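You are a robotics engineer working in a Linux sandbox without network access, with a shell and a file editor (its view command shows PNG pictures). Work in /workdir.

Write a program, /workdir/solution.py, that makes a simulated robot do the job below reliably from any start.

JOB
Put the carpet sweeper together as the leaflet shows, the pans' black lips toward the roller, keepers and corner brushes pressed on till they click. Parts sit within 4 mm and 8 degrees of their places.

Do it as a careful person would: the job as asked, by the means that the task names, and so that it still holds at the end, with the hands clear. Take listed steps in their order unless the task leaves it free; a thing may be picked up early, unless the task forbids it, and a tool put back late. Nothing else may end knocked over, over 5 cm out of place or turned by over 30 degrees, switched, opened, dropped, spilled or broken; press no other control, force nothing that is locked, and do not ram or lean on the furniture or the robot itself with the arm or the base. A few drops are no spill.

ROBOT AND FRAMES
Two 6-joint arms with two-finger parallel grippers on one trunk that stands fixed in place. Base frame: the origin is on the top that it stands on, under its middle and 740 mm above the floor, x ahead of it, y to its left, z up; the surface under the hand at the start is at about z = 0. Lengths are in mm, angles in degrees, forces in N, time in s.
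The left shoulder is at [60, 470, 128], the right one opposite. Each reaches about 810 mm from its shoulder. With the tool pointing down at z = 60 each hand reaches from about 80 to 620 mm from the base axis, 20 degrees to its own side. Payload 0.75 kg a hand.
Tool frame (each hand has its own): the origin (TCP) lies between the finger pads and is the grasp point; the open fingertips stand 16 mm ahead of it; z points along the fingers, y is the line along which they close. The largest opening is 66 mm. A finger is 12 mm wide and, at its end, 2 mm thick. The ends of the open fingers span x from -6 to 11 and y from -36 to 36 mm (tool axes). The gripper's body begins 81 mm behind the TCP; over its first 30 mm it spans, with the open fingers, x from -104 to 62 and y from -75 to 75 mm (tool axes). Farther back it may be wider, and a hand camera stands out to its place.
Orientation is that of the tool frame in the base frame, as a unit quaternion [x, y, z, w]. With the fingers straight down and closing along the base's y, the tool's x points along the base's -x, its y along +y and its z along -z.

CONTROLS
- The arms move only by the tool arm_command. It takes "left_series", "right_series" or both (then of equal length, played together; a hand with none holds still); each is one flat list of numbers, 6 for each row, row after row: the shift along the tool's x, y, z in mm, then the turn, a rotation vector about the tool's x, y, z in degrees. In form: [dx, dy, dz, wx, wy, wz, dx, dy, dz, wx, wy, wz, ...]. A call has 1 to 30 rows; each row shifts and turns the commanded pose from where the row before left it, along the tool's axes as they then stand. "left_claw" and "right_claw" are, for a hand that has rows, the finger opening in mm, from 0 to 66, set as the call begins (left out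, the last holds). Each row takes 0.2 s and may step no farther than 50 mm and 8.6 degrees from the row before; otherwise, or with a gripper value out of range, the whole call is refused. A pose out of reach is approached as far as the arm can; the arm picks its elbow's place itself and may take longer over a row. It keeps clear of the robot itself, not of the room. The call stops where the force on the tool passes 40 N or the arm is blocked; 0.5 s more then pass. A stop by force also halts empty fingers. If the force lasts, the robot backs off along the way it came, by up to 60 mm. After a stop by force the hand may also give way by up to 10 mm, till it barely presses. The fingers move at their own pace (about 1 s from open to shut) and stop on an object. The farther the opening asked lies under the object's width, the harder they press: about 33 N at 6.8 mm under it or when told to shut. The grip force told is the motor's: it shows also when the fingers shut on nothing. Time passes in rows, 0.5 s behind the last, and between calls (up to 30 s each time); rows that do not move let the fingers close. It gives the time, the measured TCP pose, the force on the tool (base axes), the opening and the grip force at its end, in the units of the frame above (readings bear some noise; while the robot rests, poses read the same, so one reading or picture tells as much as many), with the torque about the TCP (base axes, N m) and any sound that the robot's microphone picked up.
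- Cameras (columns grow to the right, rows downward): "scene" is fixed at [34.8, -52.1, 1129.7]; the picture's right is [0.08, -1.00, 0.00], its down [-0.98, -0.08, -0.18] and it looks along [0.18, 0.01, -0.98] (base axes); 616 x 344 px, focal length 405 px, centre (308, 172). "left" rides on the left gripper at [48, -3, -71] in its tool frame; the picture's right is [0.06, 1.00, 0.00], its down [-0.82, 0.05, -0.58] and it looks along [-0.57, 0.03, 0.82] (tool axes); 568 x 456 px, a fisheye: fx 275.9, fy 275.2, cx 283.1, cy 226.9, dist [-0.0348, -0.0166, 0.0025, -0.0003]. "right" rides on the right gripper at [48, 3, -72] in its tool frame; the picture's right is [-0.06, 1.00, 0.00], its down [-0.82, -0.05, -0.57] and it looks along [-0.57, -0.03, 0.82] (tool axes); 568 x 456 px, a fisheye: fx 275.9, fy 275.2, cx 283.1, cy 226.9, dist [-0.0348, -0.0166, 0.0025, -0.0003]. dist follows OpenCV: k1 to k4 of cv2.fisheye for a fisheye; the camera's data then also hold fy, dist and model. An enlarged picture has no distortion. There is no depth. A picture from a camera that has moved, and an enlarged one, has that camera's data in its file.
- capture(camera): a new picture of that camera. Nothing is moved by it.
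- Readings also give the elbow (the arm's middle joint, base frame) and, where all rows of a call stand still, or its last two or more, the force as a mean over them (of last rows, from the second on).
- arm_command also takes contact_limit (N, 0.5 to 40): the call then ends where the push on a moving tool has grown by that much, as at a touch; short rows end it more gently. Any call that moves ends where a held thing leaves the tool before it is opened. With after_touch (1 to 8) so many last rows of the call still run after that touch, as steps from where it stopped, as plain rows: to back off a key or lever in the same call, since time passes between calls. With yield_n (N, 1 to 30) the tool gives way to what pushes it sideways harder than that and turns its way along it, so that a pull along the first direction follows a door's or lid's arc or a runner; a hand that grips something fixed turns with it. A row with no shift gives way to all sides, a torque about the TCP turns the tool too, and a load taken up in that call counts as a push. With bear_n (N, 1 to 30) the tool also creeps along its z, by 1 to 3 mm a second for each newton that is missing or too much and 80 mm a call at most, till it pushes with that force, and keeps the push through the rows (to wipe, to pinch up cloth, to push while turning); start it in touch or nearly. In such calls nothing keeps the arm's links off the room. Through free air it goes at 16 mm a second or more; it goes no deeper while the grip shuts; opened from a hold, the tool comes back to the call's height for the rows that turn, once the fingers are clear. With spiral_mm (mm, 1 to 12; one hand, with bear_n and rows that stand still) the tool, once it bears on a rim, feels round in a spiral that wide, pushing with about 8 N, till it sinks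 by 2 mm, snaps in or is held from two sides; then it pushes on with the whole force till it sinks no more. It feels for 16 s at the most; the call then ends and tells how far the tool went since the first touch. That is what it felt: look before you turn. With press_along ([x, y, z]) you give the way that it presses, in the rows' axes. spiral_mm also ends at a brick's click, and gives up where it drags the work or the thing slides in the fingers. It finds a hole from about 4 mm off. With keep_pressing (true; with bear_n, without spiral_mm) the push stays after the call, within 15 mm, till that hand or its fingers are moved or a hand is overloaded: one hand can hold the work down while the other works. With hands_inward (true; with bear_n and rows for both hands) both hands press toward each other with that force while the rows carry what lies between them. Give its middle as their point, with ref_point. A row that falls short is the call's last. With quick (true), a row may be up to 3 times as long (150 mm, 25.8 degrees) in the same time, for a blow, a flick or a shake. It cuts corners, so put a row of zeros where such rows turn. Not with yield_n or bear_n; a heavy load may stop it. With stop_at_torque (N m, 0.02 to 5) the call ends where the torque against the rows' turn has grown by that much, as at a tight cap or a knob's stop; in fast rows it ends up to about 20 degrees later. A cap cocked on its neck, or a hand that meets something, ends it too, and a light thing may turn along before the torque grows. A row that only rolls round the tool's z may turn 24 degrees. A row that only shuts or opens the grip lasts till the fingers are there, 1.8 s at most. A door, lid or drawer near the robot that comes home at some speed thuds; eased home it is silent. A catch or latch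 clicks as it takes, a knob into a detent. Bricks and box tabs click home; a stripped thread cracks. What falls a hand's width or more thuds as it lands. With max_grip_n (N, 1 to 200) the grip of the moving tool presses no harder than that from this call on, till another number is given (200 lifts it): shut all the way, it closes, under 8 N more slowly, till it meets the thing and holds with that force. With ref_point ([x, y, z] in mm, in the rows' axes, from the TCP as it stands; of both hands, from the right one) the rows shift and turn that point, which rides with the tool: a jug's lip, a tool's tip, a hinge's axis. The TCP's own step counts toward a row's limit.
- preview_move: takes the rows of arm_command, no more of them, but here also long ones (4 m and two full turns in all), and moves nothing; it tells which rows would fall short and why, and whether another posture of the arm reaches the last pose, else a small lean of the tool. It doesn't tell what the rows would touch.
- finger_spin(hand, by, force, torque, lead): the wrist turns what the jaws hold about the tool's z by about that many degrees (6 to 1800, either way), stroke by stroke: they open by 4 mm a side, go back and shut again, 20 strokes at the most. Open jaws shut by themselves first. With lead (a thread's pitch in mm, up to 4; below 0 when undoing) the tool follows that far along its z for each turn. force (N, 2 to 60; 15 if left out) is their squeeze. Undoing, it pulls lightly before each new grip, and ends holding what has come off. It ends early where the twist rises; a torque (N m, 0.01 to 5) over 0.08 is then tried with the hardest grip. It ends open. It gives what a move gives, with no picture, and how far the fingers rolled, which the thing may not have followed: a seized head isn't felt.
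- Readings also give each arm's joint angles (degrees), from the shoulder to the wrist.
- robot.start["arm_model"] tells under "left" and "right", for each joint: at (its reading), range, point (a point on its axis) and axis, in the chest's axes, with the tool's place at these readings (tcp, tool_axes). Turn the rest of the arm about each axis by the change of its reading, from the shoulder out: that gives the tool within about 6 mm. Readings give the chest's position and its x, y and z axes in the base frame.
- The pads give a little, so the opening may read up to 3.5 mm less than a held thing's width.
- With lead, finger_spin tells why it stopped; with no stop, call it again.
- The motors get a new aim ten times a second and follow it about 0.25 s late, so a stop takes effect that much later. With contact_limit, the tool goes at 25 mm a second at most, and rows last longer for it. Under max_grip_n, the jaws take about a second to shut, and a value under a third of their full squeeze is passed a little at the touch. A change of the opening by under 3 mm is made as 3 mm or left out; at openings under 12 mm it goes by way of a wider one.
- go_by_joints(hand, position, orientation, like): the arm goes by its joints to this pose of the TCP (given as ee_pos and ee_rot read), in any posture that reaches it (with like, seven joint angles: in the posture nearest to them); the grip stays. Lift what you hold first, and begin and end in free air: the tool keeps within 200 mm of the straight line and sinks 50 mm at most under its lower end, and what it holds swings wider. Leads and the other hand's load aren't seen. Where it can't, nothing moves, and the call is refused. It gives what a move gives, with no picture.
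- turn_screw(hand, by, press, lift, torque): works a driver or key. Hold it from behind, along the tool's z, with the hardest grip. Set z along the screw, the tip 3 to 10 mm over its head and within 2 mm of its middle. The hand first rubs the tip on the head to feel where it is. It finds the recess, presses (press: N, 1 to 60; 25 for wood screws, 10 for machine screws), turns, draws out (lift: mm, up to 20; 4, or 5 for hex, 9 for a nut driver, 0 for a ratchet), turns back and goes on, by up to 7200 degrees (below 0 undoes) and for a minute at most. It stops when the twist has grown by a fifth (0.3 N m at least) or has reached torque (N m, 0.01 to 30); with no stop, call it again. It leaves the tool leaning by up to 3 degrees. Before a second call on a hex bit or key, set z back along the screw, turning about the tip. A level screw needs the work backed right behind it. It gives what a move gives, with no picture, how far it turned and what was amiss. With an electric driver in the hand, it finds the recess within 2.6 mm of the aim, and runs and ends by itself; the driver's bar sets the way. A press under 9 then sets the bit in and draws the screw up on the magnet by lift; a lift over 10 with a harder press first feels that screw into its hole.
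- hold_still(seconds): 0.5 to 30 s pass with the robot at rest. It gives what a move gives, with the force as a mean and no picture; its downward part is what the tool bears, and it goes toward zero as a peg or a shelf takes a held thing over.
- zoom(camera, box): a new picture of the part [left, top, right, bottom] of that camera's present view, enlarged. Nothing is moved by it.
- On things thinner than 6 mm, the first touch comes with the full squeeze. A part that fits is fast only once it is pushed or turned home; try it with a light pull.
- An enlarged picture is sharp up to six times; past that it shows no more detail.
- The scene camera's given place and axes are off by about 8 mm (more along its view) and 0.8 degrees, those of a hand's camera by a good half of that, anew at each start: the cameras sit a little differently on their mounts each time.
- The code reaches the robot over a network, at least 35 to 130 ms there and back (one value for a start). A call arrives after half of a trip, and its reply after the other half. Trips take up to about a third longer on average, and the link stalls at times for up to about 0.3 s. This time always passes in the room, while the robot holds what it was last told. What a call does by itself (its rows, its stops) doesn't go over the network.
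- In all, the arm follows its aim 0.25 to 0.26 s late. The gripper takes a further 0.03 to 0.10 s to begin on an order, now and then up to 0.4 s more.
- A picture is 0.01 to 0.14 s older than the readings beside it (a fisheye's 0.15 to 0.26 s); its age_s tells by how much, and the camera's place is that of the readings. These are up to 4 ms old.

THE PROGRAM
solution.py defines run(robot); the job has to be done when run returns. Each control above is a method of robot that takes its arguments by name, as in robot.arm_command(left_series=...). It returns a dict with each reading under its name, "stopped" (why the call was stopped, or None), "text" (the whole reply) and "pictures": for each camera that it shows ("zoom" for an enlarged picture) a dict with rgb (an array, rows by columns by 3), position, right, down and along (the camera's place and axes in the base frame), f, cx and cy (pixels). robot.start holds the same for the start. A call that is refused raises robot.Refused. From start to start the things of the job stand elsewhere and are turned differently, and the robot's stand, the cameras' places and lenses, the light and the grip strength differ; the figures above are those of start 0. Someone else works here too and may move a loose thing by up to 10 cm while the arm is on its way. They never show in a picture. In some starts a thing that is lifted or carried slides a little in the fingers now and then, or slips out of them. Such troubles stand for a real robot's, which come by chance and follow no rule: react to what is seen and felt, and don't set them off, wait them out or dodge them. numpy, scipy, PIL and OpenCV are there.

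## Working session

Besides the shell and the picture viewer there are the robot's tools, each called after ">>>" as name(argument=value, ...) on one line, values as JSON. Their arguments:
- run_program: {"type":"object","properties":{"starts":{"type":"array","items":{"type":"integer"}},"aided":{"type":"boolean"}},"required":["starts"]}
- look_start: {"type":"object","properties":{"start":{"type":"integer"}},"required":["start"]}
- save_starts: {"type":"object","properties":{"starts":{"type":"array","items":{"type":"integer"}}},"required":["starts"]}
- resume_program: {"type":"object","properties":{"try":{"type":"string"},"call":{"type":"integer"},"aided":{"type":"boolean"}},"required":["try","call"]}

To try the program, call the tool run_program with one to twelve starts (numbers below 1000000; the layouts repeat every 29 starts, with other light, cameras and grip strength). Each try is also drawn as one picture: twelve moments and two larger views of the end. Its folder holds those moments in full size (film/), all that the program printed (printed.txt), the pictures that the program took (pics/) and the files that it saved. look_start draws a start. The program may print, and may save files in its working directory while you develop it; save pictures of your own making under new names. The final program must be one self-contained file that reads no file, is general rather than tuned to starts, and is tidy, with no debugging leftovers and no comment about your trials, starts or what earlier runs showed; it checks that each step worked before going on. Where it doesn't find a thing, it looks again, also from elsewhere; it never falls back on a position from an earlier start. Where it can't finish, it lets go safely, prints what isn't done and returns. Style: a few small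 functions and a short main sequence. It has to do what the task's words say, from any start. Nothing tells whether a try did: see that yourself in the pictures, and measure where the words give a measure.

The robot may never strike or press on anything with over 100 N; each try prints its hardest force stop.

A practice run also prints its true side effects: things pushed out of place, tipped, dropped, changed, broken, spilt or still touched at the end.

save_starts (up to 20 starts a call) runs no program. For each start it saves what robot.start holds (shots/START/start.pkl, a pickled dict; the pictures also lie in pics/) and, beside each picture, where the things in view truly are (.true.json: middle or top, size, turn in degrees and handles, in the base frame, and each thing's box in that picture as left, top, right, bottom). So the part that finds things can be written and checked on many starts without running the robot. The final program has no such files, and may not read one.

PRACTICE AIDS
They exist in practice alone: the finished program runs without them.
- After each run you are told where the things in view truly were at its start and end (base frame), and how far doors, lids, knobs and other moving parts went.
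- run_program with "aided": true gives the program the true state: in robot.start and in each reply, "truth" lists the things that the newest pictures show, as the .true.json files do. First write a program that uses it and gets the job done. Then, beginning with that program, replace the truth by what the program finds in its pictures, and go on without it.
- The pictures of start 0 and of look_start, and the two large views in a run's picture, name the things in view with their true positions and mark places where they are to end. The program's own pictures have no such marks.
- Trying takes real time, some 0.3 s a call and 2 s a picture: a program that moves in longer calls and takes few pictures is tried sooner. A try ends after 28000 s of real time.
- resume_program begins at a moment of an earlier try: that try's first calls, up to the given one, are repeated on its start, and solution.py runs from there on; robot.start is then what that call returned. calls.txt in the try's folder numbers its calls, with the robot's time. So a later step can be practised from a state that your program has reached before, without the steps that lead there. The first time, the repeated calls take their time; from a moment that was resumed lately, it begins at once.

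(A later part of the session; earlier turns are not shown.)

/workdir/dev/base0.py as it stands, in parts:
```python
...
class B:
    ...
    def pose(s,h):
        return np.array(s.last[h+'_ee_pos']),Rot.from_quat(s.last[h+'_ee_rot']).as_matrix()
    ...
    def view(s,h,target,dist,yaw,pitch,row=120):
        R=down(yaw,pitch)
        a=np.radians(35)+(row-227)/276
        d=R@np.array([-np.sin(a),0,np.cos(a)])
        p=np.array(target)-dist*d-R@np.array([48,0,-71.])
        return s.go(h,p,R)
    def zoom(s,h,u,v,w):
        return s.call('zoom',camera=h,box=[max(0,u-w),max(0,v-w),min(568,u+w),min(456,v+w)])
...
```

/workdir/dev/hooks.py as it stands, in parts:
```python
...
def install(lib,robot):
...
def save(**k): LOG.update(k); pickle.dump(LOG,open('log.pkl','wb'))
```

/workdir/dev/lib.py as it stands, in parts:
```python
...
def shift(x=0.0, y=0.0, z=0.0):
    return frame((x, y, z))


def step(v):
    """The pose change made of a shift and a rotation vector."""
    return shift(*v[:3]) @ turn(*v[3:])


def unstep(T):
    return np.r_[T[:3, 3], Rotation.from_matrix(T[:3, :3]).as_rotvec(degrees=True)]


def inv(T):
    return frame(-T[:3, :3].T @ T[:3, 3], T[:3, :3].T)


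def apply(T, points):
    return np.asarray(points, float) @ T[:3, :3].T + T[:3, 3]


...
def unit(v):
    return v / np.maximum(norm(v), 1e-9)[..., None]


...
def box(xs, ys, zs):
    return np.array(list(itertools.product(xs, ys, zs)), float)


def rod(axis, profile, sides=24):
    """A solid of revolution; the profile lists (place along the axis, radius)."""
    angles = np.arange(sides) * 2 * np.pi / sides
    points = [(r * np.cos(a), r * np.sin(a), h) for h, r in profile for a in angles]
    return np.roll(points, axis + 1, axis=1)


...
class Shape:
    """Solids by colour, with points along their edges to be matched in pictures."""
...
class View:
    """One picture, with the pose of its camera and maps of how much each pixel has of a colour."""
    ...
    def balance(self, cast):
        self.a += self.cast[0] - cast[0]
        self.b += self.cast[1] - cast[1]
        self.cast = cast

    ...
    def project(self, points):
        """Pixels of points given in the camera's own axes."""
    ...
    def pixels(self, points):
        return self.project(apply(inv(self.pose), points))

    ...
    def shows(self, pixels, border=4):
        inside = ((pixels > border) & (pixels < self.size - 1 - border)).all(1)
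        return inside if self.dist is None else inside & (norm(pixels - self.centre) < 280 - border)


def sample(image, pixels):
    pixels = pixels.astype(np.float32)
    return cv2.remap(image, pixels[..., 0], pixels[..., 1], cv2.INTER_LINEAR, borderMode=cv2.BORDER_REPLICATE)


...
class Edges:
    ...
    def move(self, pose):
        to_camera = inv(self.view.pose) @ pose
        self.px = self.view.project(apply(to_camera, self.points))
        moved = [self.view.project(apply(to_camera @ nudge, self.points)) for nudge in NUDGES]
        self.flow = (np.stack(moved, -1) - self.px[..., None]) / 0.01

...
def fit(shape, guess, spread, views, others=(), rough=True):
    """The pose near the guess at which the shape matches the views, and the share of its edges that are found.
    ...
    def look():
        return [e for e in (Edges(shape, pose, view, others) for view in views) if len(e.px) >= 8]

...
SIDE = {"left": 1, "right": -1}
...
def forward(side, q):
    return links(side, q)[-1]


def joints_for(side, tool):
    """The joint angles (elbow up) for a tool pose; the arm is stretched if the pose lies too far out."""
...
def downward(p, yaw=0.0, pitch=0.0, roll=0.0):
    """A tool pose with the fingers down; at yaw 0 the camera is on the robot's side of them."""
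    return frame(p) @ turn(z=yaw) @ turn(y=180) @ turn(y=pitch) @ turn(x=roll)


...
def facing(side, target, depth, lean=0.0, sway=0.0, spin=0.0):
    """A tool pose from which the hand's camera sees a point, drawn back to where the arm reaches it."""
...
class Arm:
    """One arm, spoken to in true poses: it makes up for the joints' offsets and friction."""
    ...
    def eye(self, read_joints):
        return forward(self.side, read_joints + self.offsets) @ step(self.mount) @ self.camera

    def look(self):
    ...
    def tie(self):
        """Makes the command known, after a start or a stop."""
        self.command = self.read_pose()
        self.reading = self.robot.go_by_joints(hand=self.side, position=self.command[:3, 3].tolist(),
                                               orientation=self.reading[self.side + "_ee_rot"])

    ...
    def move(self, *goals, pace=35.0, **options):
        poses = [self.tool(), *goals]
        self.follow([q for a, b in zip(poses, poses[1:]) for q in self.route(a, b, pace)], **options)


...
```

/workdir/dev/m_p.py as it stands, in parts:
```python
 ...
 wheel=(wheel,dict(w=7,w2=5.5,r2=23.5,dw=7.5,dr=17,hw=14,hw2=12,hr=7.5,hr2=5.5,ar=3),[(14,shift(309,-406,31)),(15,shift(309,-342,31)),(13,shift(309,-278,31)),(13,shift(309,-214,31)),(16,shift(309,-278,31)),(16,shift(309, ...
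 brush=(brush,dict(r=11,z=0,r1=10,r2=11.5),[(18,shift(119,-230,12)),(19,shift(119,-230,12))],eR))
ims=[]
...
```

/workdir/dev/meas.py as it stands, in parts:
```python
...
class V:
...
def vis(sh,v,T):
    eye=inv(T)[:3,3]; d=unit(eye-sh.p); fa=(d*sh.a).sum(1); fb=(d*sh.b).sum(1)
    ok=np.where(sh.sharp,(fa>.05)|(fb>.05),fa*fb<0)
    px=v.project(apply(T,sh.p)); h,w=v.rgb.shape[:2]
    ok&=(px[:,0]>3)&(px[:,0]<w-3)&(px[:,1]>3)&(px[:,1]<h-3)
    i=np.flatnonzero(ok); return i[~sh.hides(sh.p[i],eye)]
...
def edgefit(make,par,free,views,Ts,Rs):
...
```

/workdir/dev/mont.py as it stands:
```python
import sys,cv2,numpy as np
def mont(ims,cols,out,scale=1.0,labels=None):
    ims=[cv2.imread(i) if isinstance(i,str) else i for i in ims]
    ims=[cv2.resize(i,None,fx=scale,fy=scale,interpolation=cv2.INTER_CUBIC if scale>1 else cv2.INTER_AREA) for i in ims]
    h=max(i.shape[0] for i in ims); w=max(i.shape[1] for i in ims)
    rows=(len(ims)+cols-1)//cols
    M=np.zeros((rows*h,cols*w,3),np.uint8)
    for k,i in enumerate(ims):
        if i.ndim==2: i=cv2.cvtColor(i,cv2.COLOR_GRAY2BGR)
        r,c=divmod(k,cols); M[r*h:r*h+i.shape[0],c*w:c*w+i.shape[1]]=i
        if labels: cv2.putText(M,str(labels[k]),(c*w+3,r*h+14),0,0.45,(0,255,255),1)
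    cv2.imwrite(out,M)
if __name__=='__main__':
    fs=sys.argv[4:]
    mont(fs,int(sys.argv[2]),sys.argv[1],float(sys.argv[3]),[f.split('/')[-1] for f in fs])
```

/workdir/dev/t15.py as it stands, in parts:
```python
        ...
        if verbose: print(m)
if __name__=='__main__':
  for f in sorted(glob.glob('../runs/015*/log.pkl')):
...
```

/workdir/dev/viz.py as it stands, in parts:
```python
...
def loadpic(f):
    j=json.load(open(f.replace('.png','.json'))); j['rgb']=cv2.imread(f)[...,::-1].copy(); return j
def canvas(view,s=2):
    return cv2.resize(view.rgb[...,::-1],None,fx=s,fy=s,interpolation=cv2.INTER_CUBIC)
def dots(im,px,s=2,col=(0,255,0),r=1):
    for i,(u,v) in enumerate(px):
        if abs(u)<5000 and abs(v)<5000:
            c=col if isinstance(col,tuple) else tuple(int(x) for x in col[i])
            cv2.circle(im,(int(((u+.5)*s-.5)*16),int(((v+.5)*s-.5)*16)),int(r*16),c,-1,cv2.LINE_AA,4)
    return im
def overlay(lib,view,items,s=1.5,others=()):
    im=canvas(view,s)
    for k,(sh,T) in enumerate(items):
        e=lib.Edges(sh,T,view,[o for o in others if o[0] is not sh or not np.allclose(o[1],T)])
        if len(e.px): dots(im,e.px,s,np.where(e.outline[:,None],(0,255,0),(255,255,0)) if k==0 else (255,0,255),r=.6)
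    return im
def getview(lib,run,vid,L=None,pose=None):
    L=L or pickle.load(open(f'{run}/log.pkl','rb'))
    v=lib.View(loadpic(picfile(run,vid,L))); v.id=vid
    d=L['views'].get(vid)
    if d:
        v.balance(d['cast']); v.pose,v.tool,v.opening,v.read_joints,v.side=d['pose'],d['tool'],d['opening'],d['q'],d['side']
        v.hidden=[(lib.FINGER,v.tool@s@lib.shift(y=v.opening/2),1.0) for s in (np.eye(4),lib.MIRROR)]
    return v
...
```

View /workdir/out/a.png

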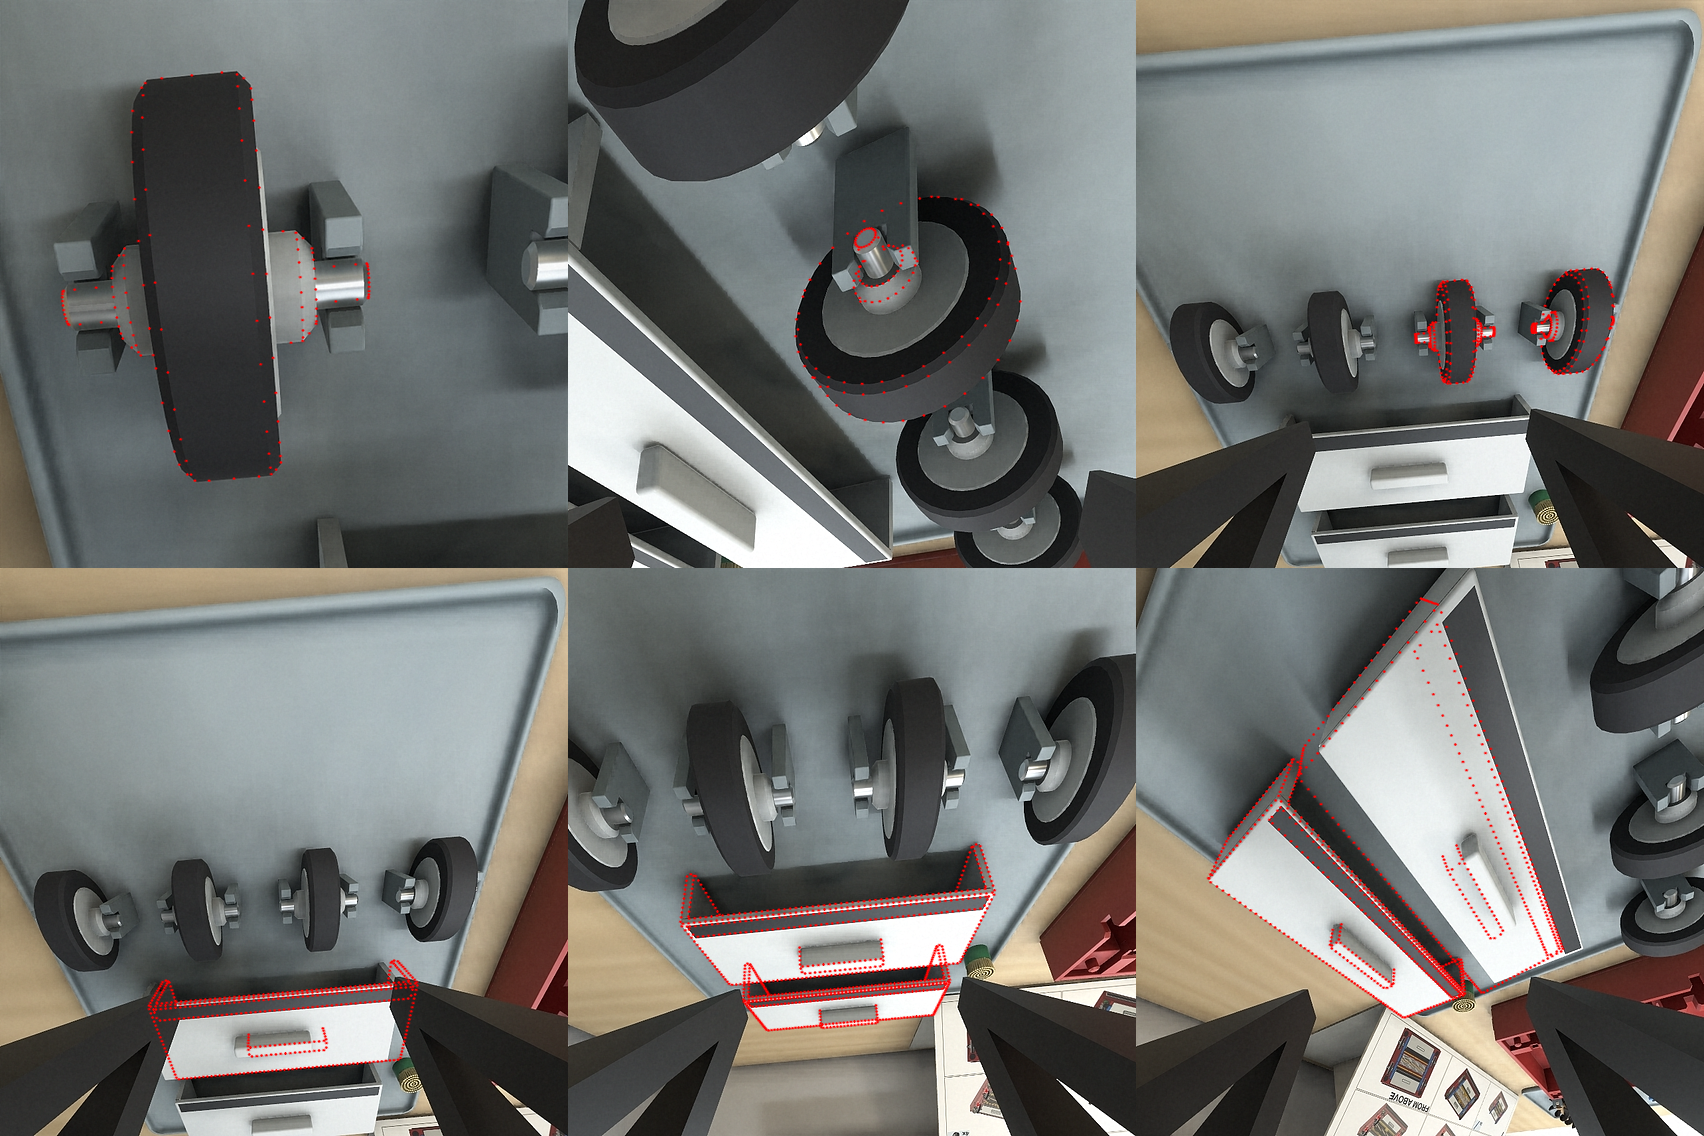

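```bash
cd /workdir; cat > solution.py <<'E'
import sys; sys.path.insert(0,'/workdir/dev')
import hooks,lib,pickle
from lib import *
def run(robot):
    robot=hooks.install(lib,robot)
    A={h:Arm(robot,h) for h in SIDE}; L=pickle.load(open('/workdir/runs/015_start0/log.pkl','rb')); Z=[]
    for h,a in A.items(): a.offsets,a.mount,_=L['arms'][h]; a.tie(); a.move(downward([300,SIDE[h]*470,230]))
    def shot(a,name,p,depth,lean,sway,spin,half):
        a.move(facing(a.side,np.array(p,float),depth,lean,sway,spin)); v=a.look(); c=v.pixels(np.array([p],float))[0]
        c=np.clip(c,half,v.size-half-1); pic=robot.zoom(camera=a.side,box=[int(c[0]-half),int(c[1]-half),int(c[0]+half),int(c[1]+half)])['pictures']['zoom']
        z=View(pic); raw=a.eye(v.read_joints)@inv(forward(a.side,v.read_joints)@a.camera); Z.append((name,p,pic,raw@z.pose))
    a=A['left']
    for arg in ((100,0,0,0),(100,25,0,0),(100,-10,25,0),(100,0,-25,0)): shot(a,'roller',(467,300,29),*arg,170)
    for arg in ((100,30,0,0),(100,-10,25,60)): shot(a,'keeper',(232,344,15),*arg,170)
    a.move(downward([300,470,230])); a=A['right']
    for arg in ((110,0,0,-20),(110,40,0,-20),(110,-15,0,-20),(110,10,30,0),(110,10,-25,-40)): shot(a,'pan',(388,-310,30),*arg,170)
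    a.move(downward([200,-250,200]))
    for arg in ((60,0,0,0),(70,35,0,0),(70,10,25,-60)): shot(a,'brush',(119,-230,12),*arg,60)
    hooks.save(Z=Z)
E
```

```text
(no output)
```

>>> run_program(starts=[0])

```text
start 0: the program crashed; ended at 53 s after 43 calls; force stops 0; side effects: none; picture: runs/016_start0/film.png
truly, at the start (base frame, mm): carpet sweeper housing middle [347.0, -9.0, 24.0], turned -91.0 degrees; brush roller middle [467.0, 300.0, 29.0], turned -90.0 degrees; sweeper comb middle [403.0, 300.0, 31.0], turned -90.0 degrees; dust pan middle [475.0, -310.0, 30.0], turned -90.0 degrees; sweeper wheel middle [309.0, -214.0, 31.0], turned -90.0 degrees; sweeper wheel middle [309.0, -278.0, 31.0], turned -90.0 degrees; sweeper comb middle [358.0, 300.0, 31.0], turned -90.0 degrees; dust pan middle [388.0, -310.0, 30.0], turned -90.0 degrees; sweeper wheel middle [309.0, -342.0, 31.0], turned -90.0 degrees; sweeper wheel middle [309.0, -406.0, 31.0], turned -90.0 degrees; axle keeper middle [107.0, 170.0, 12.0], turned 7.0 degrees; corner brush middle [119.0, -230.0, 12.0], turned -152.0 degrees; corner brush middle [218.0, -426.0, 16.0], turned -1.0 degrees; axle keeper middle [232.0, 344.0, 15.0], turned 82.0 degrees; corner brush middle [461.0, -194.0, 16.0], turned 106.0 degrees; corner brush middle [86.0, -348.0, 12.0], turned 110.0 degrees
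truly, at the end (base frame, mm): carpet sweeper housing middle [347.0, -9.0, 24.0], turned -91.0 degrees; brush roller middle [467.0, 300.0, 29.0], turned -90.0 degrees; sweeper comb middle [403.0, 300.0, 31.0], turned -90.0 degrees; dust pan middle [475.0, -310.0, 30.0], turned -90.0 degrees; sweeper wheel middle [309.0, -214.0, 31.0], turned -90.0 degrees; sweeper wheel middle [309.0, -278.0, 31.0], turned -90.0 degrees; sweeper comb middle [358.0, 300.0, 31.0], turned -90.0 degrees; dust pan middle [388.0, -310.0, 30.0], turned -90.0 degrees; sweeper wheel middle [309.0, -342.0, 31.0], turned -90.0 degrees; sweeper wheel middle [309.0, -406.0, 31.0], turned -90.0 degrees; axle keeper middle [107.0, 170.0, 12.0], turned 7.0 degrees; corner brush middle [119.0, -230.0, 12.0], turned -152.0 degrees; corner brush middle [218.0, -426.0, 16.0], turned -1.0 degrees; axle keeper middle [232.0, 344.0, 15.0], turned 82.0 degrees; corner brush middle [461.0, -194.0, 16.0], turned 106.0 degrees; corner brush middle [86.0, -348.0, 12.0], turned 110.0 degrees
Traceback (most recent call last):
  File "solution.py", line 18, in run
    for arg in ((60,0,0,0),(70,35,0,0),(70,10,25,-60)): shot(a,'brush',(119,-230,12),*arg,60)
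                                                        ~~~~^^^^^^^^^^^^^^^^^^^^^^^^^^^^^^^^^
  File "solution.py", line 9, in shot
    a.move(facing(a.side,np.array(p,float),depth,lean,sway,spin)); v=a.look(); c=v.pixels(np.array([p],float))[0]
    ~~~~~~^^^^^^^^^^^^^^^^^^^^^^^^^^^^^^^^^^^^^^^^^^^^^^^^^^^^^^^
  File "/workdir/dev/lib.py", line 560, in move
    self.follow([q for a, b in zip(poses, poses[1:]) for q in self.route(a, b, pace)], **options)
    ~~~~~~~~~~~^^^^^^^^^^^^^^^^^^^^^^^^^^^^^^^^^^^^^^^^^^^^^^^^^^^^^^^^^^^^^^^^^^^^^^^^^^^^^^^^^^
  File "/workdir/dev/lib.py", line 541, in follow
    self.send(poses + poses[-1:] * (1+(rest>0)) + [self.aim(path[-1], 0 * ways[-1])] * rest, **options)
    ~~~~~~~~~^^^^^^^^^^^^^^^^^^^^^^^^^^^^^^^^^^^^^^^^^^^^^^^^^^^^^^^^^^^^^^^^^^^^^^^^^^^^^^^^^^^^^^^^^^
  File "/workdir/dev/lib.py", line 534, in send
    raise Setback(self.reading["stopped"])
lib.Setback: stopped in row 6 (right hand): the arm was blocked (upper arm on something outside); the commanded pose is now the measured one
```

```bash
cd /workdir; python3 dev/mont.py out/a.png 5 0.6 runs/016_start0/pics/*zoom.png
```

```text
(no output)
```

View /workdir/out/a.png

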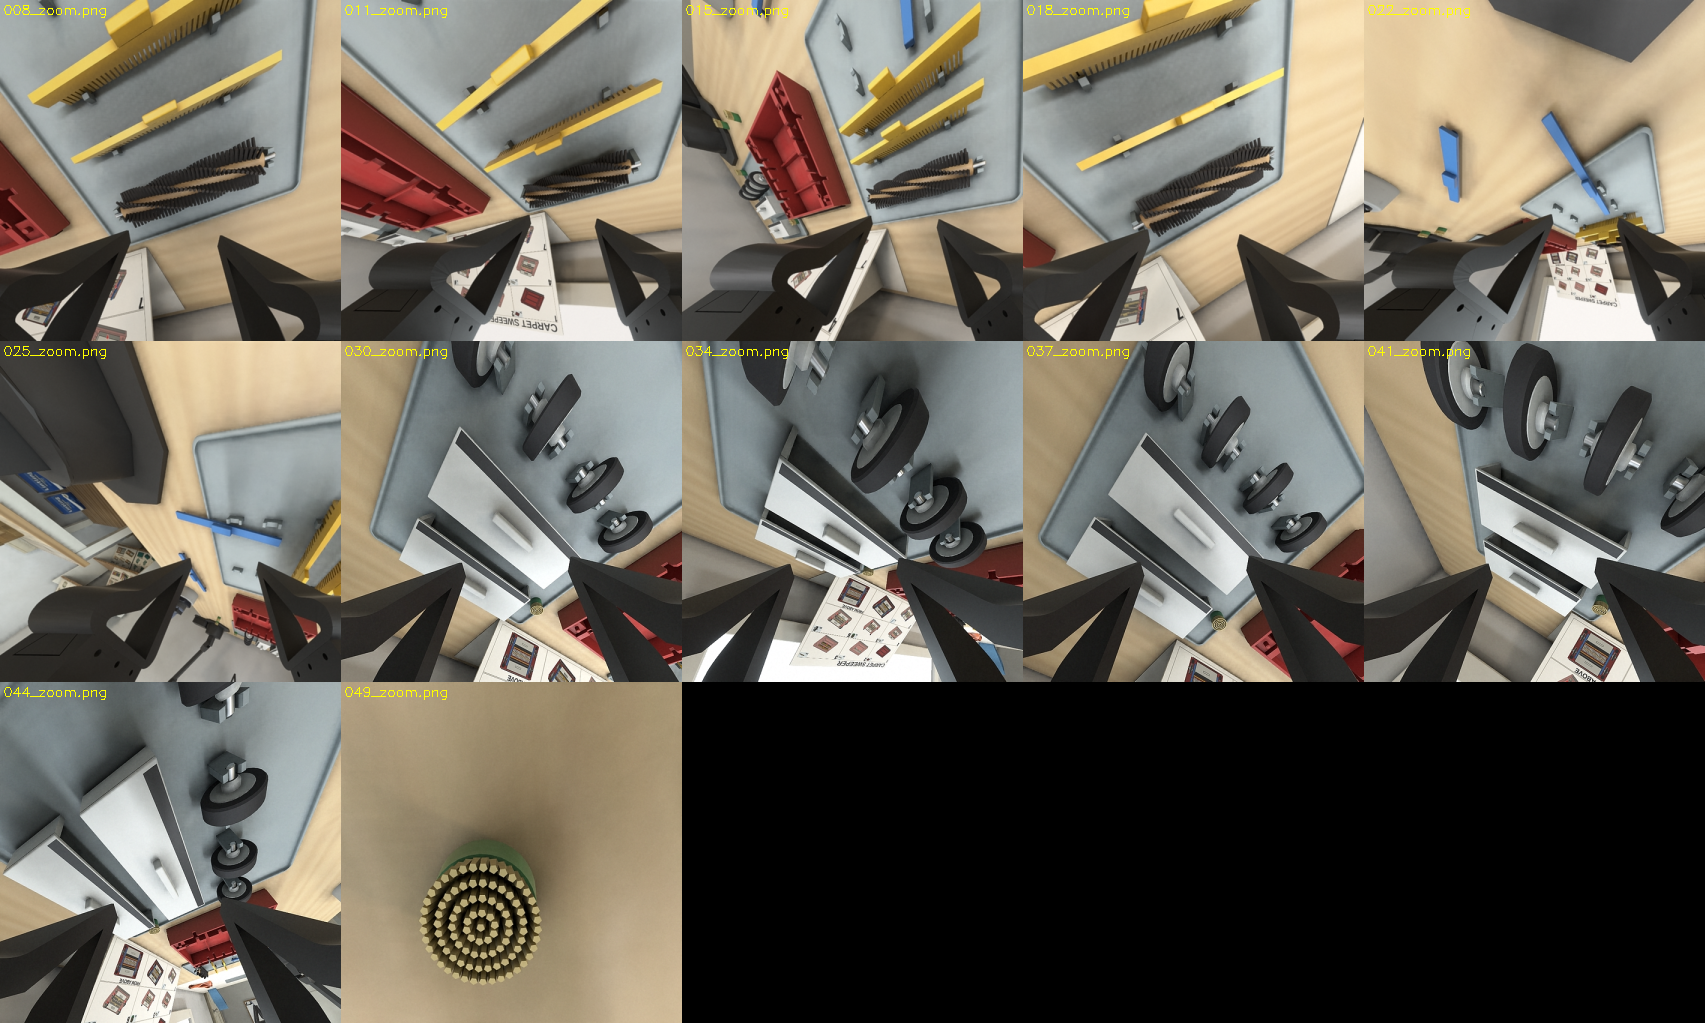

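```bash
cd /workdir; export OMP_NUM_THREADS=1 OPENBLAS_NUM_THREADS=1; cat > dev/m_q.py <<'E'
import lib,glob,sys
from meas import *
def G(p): return type('',(),p)
def pan(p):
    g=G(p); return dict(white=[box((-31,31),(-82.5,82.5),(g.z1-g.th,g.z1)),box((g.t0,g.t1),(-g.tl,g.tl),(g.z1,26)),box((28,31),(-82.5,82.5),(g.z0,g.z1-g.th)),
      box((-31,28),(82.5-g.sw,82.5),(g.z0,g.z1-g.th)),box((-31,28),(-82.5,-82.5+g.sw),(g.z0,g.z1-g.th))],dark=[box((g.s0,g.s1),(-g.sl,g.sl),(g.z1,g.z1+.3))])
def roller(p):
    g=G(p); return dict(steel=[rod(1,[(-g.cw,g.cr),(g.cw,g.cr)]),rod(1,[(-95,3),(95,3)])],dark=[rod(1,[(-g.bw,g.br),(g.bw,g.br)])])
def brush(p):
    g=G(p); return dict(green=[rod(2,[(-11.5,g.r),(g.z,g.r)])],yellow=[rod(2,[(g.z,g.r1),(11.5,g.r2)])])
D='runs/016_start0/pics/'; Z=sorted(glob.glob(D+'*zoom.png')); F=sorted(glob.glob(D+'0[0-9][0-9]_[lr]*t.png'))[2:]
L=pickle.load(open('runs/015_start0/log.pkl','rb'))
def calview(k):
    h='left' if 'left' in F[k] else 'right'; o,m,cam=L['arms'][h]; f=lib.View(loadpic(F[k])); q=lib.joints_for(h,f.pose@inv(cam))
    z=lib.View(loadpic(Z[k])); z.balance(f.cast); z.pose=lib.forward(h,q+o)@step(m)@cam@inv(f.pose)@z.pose; return z
if __name__=='__main__':
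  par=dict(z1=11,th=3,t0=-4,t1=4,tl=25,z0=-26,sw=3,s0=-30,s1=-20,sl=80); sh=lib.Shape(2,**pan(par)); vs=[calview(k) for k in range(6,11)]
  T,q=lib.fit(sh,shift(388,-310,30),[7,7,3,1,1,2],vs); print(unstep(T),q)
  views=[V(loadpic(Z[k])) for k in range(6,11)]; Ts=[inv(v.pose)@lib.fit(sh,T,[2,2,2,1,1,1],[v],rough=False)[0] for v in vs]
  par,Ts=edgefit(lambda p:Shape(1.51,**pan(p)),par,list(par),views,Ts,[4,3,2,2]); sh=Shape(3,**pan(par))
  ims=[dots(canvas(v,1),v.project(apply(T,sh.p[vis(sh,v,T)])),1,(0,0,255),.6) for v,T in list(zip(views,Ts))[1::3]]
  par=dict(cw=83,cr=8,bw=78,br=21); sh=lib.Shape(2,**roller(par)); vs=[calview(k) for k in range(4)]
  T,q=lib.fit(sh,shift(467,300,29),[7,7,3,1,.1,2],vs); print(unstep(T),q)
  for k in (0,3): ims.append(cv2.resize(overlay(lib,vs[k],[(sh,T)],3)[550:1250,500:1500],None,fx=.8,fy=.8))
  mont(ims,2,'out/a.png')
E
python3 dev/m_q.py
```

```text
[ 397.48 -302.67   30.64    0.27   -0.43    1.1 ] 0.7988505747126436
4 0.15 {'z1': 11.83, 'th': 3.31, 't0': -3.66, 't1': 3.64, 'tl': 24.41, 'z0': -23.76, 'sw': 3.99, 's0': -29.97, 's1': -20.09, 'sl': 80.19}
3 0.13 {'z1': 11.62, 'th': 3.0, 't0': -3.7, 't1': 3.61, 'tl': 24.28, 'z0': -23.35, 'sw': 4.13, 's0': -29.85, 's1': -20.05, 'sl': 79.96}
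2 0.09 {'z1': 11.66, 'th': 2.96, 't0': -3.62, 't1': 3.71, 'tl': 24.29, 'z0': -23.28, 'sw': 4.13, 's0': -29.62, 's1': -19.97, 'sl': 79.99}
2 0.09 {'z1': 11.71, 'th': 2.96, 't0': -3.59, 't1': 3.75, 'tl': 24.3, 'z0': -23.44, 'sw': 4.1, 's0': -29.59, 's1': -19.95, 'sl': 79.92}
[465.29 308.58  27.83   0.06  -0.01   0.88] 0.6112852664576802
```

View /workdir/out/a.png

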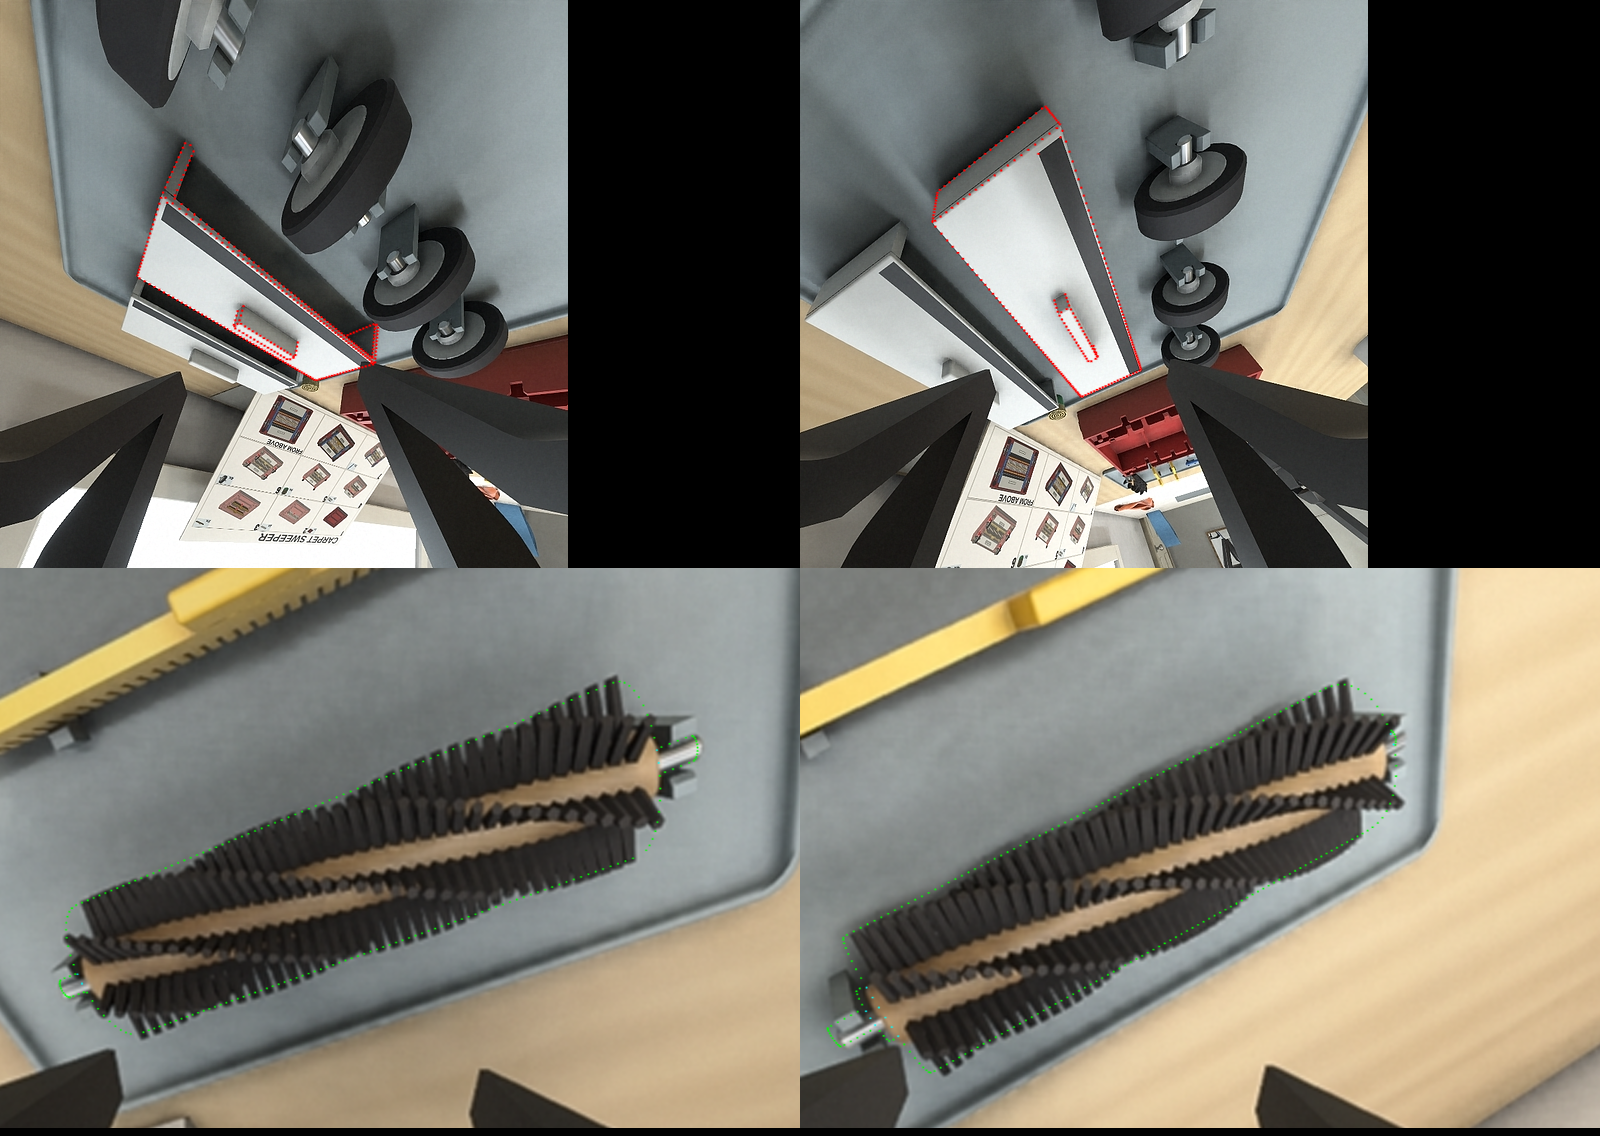

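```bash
cd /workdir; export OMP_NUM_THREADS=1 OPENBLAS_NUM_THREADS=1; sed -i 's/brush=(brush,dict(r=11,z=0,r1=10,r2=11.5)/brush=(brush,dict(r=11.5,z=0,r1=10,r2=11.2)/' dev/m_p.py; python3 dev/m_p.py brush 2>&1 | tail -7; python3 dev/mont.py out/a.png 1 0.7 out/a.png
```

```text
[ 11.46 -14.43  -3.87   3.18   1.01   0.09] 0.3870967741935484
[ -6.43 -10.22  -4.98   0.13  -0.1    0.23] 0.38571428571428573
8 0.9 {'r': 11.08, 'z': -0.02, 'r1': 9.89, 'r2': 11.16}
6 0.6 {'r': 10.72, 'z': -0.68, 'r1': 10.08, 'r2': 11.11}
4 0.53 {'r': 10.81, 'z': -1.78, 'r1': 10.08, 'r2': 11.48}
3 0.39 {'r': 10.75, 'z': -1.86, 'r1': 9.98, 'r2': 11.44}
2 0.36 {'r': 10.82, 'z': -1.8, 'r1': 10.0, 'r2': 11.58}
```

View /workdir/out/a.png

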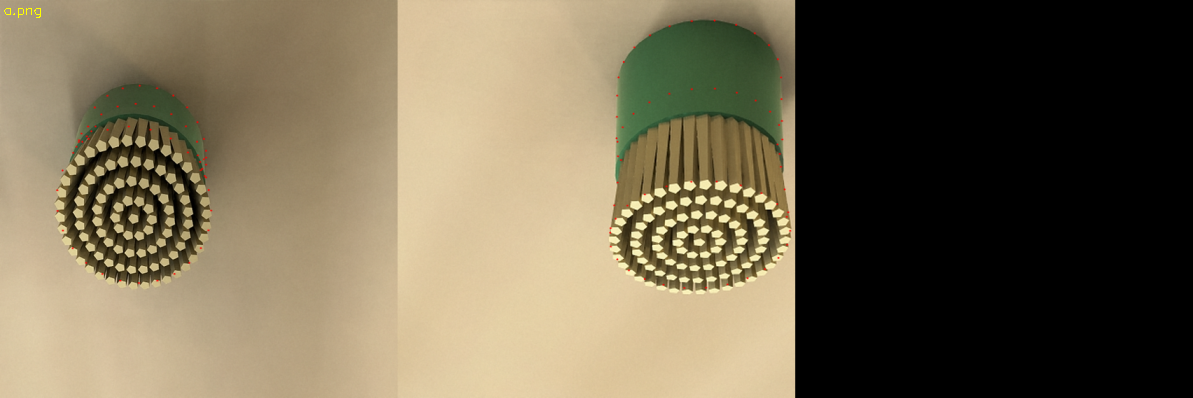

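```bash
cd /workdir; export OMP_NUM_THREADS=1 OPENBLAS_NUM_THREADS=1; cat > dev/t17.py <<'E'
import lib
from lib import *
from viz import *
import glob,time,sys
def free_mask(view):
    mask=np.ones(view.rgb.shape[:2],np.uint8)
    for shape,pose,_ in view.hidden:
        cv2.fillConvexPoly(mask,cv2.convexHull(view.pixels(apply(pose,shape.p)).astype(np.int32)),0)
    mask[int(view.size[1]*.68):]=0
    return cv2.erode(mask,np.ones((9,9)))
X,Y=np.meshgrid(np.arange(700,-60,-2.),np.arange(700,-720,-2.),indexing='ij')
def fuse(views,z,f):
    P=np.c_[X.ravel(),Y.ravel(),np.full(X.size,z)]; tot=0;W=1e-9
    for v in views:
        px=v.pixels(P); s=v.pose[:3,3]-P; w=(unit(s)[:,2]**10*v.shows(px)).reshape(X.shape); px=px.reshape(*X.shape,2)
        w=w*sample(free_mask(v),px); tot=tot+w[...,None]*sample(f(v),px).reshape(*X.shape,-1); W=W+w
    return tot/W[...,None],W
ims=[]
for run in sorted(glob.glob('../runs/015*'))[1:]:
    L=pickle.load(open(run+'/log.pkl','rb')); V=[getview(lib,run,vid,L) for vid in list(L['views'])[14:]]
    t=time.time(); im,W=fuse(V,22,lambda v:v.rgb); print(time.time()-t); ims.append(im[...,::-1].astype(np.uint8))
mont(ims,1,'../out/a.png',1.8)
E
cd dev; python3 t17.py
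```

```text
0.5992093086242676
0.61551833152771
```

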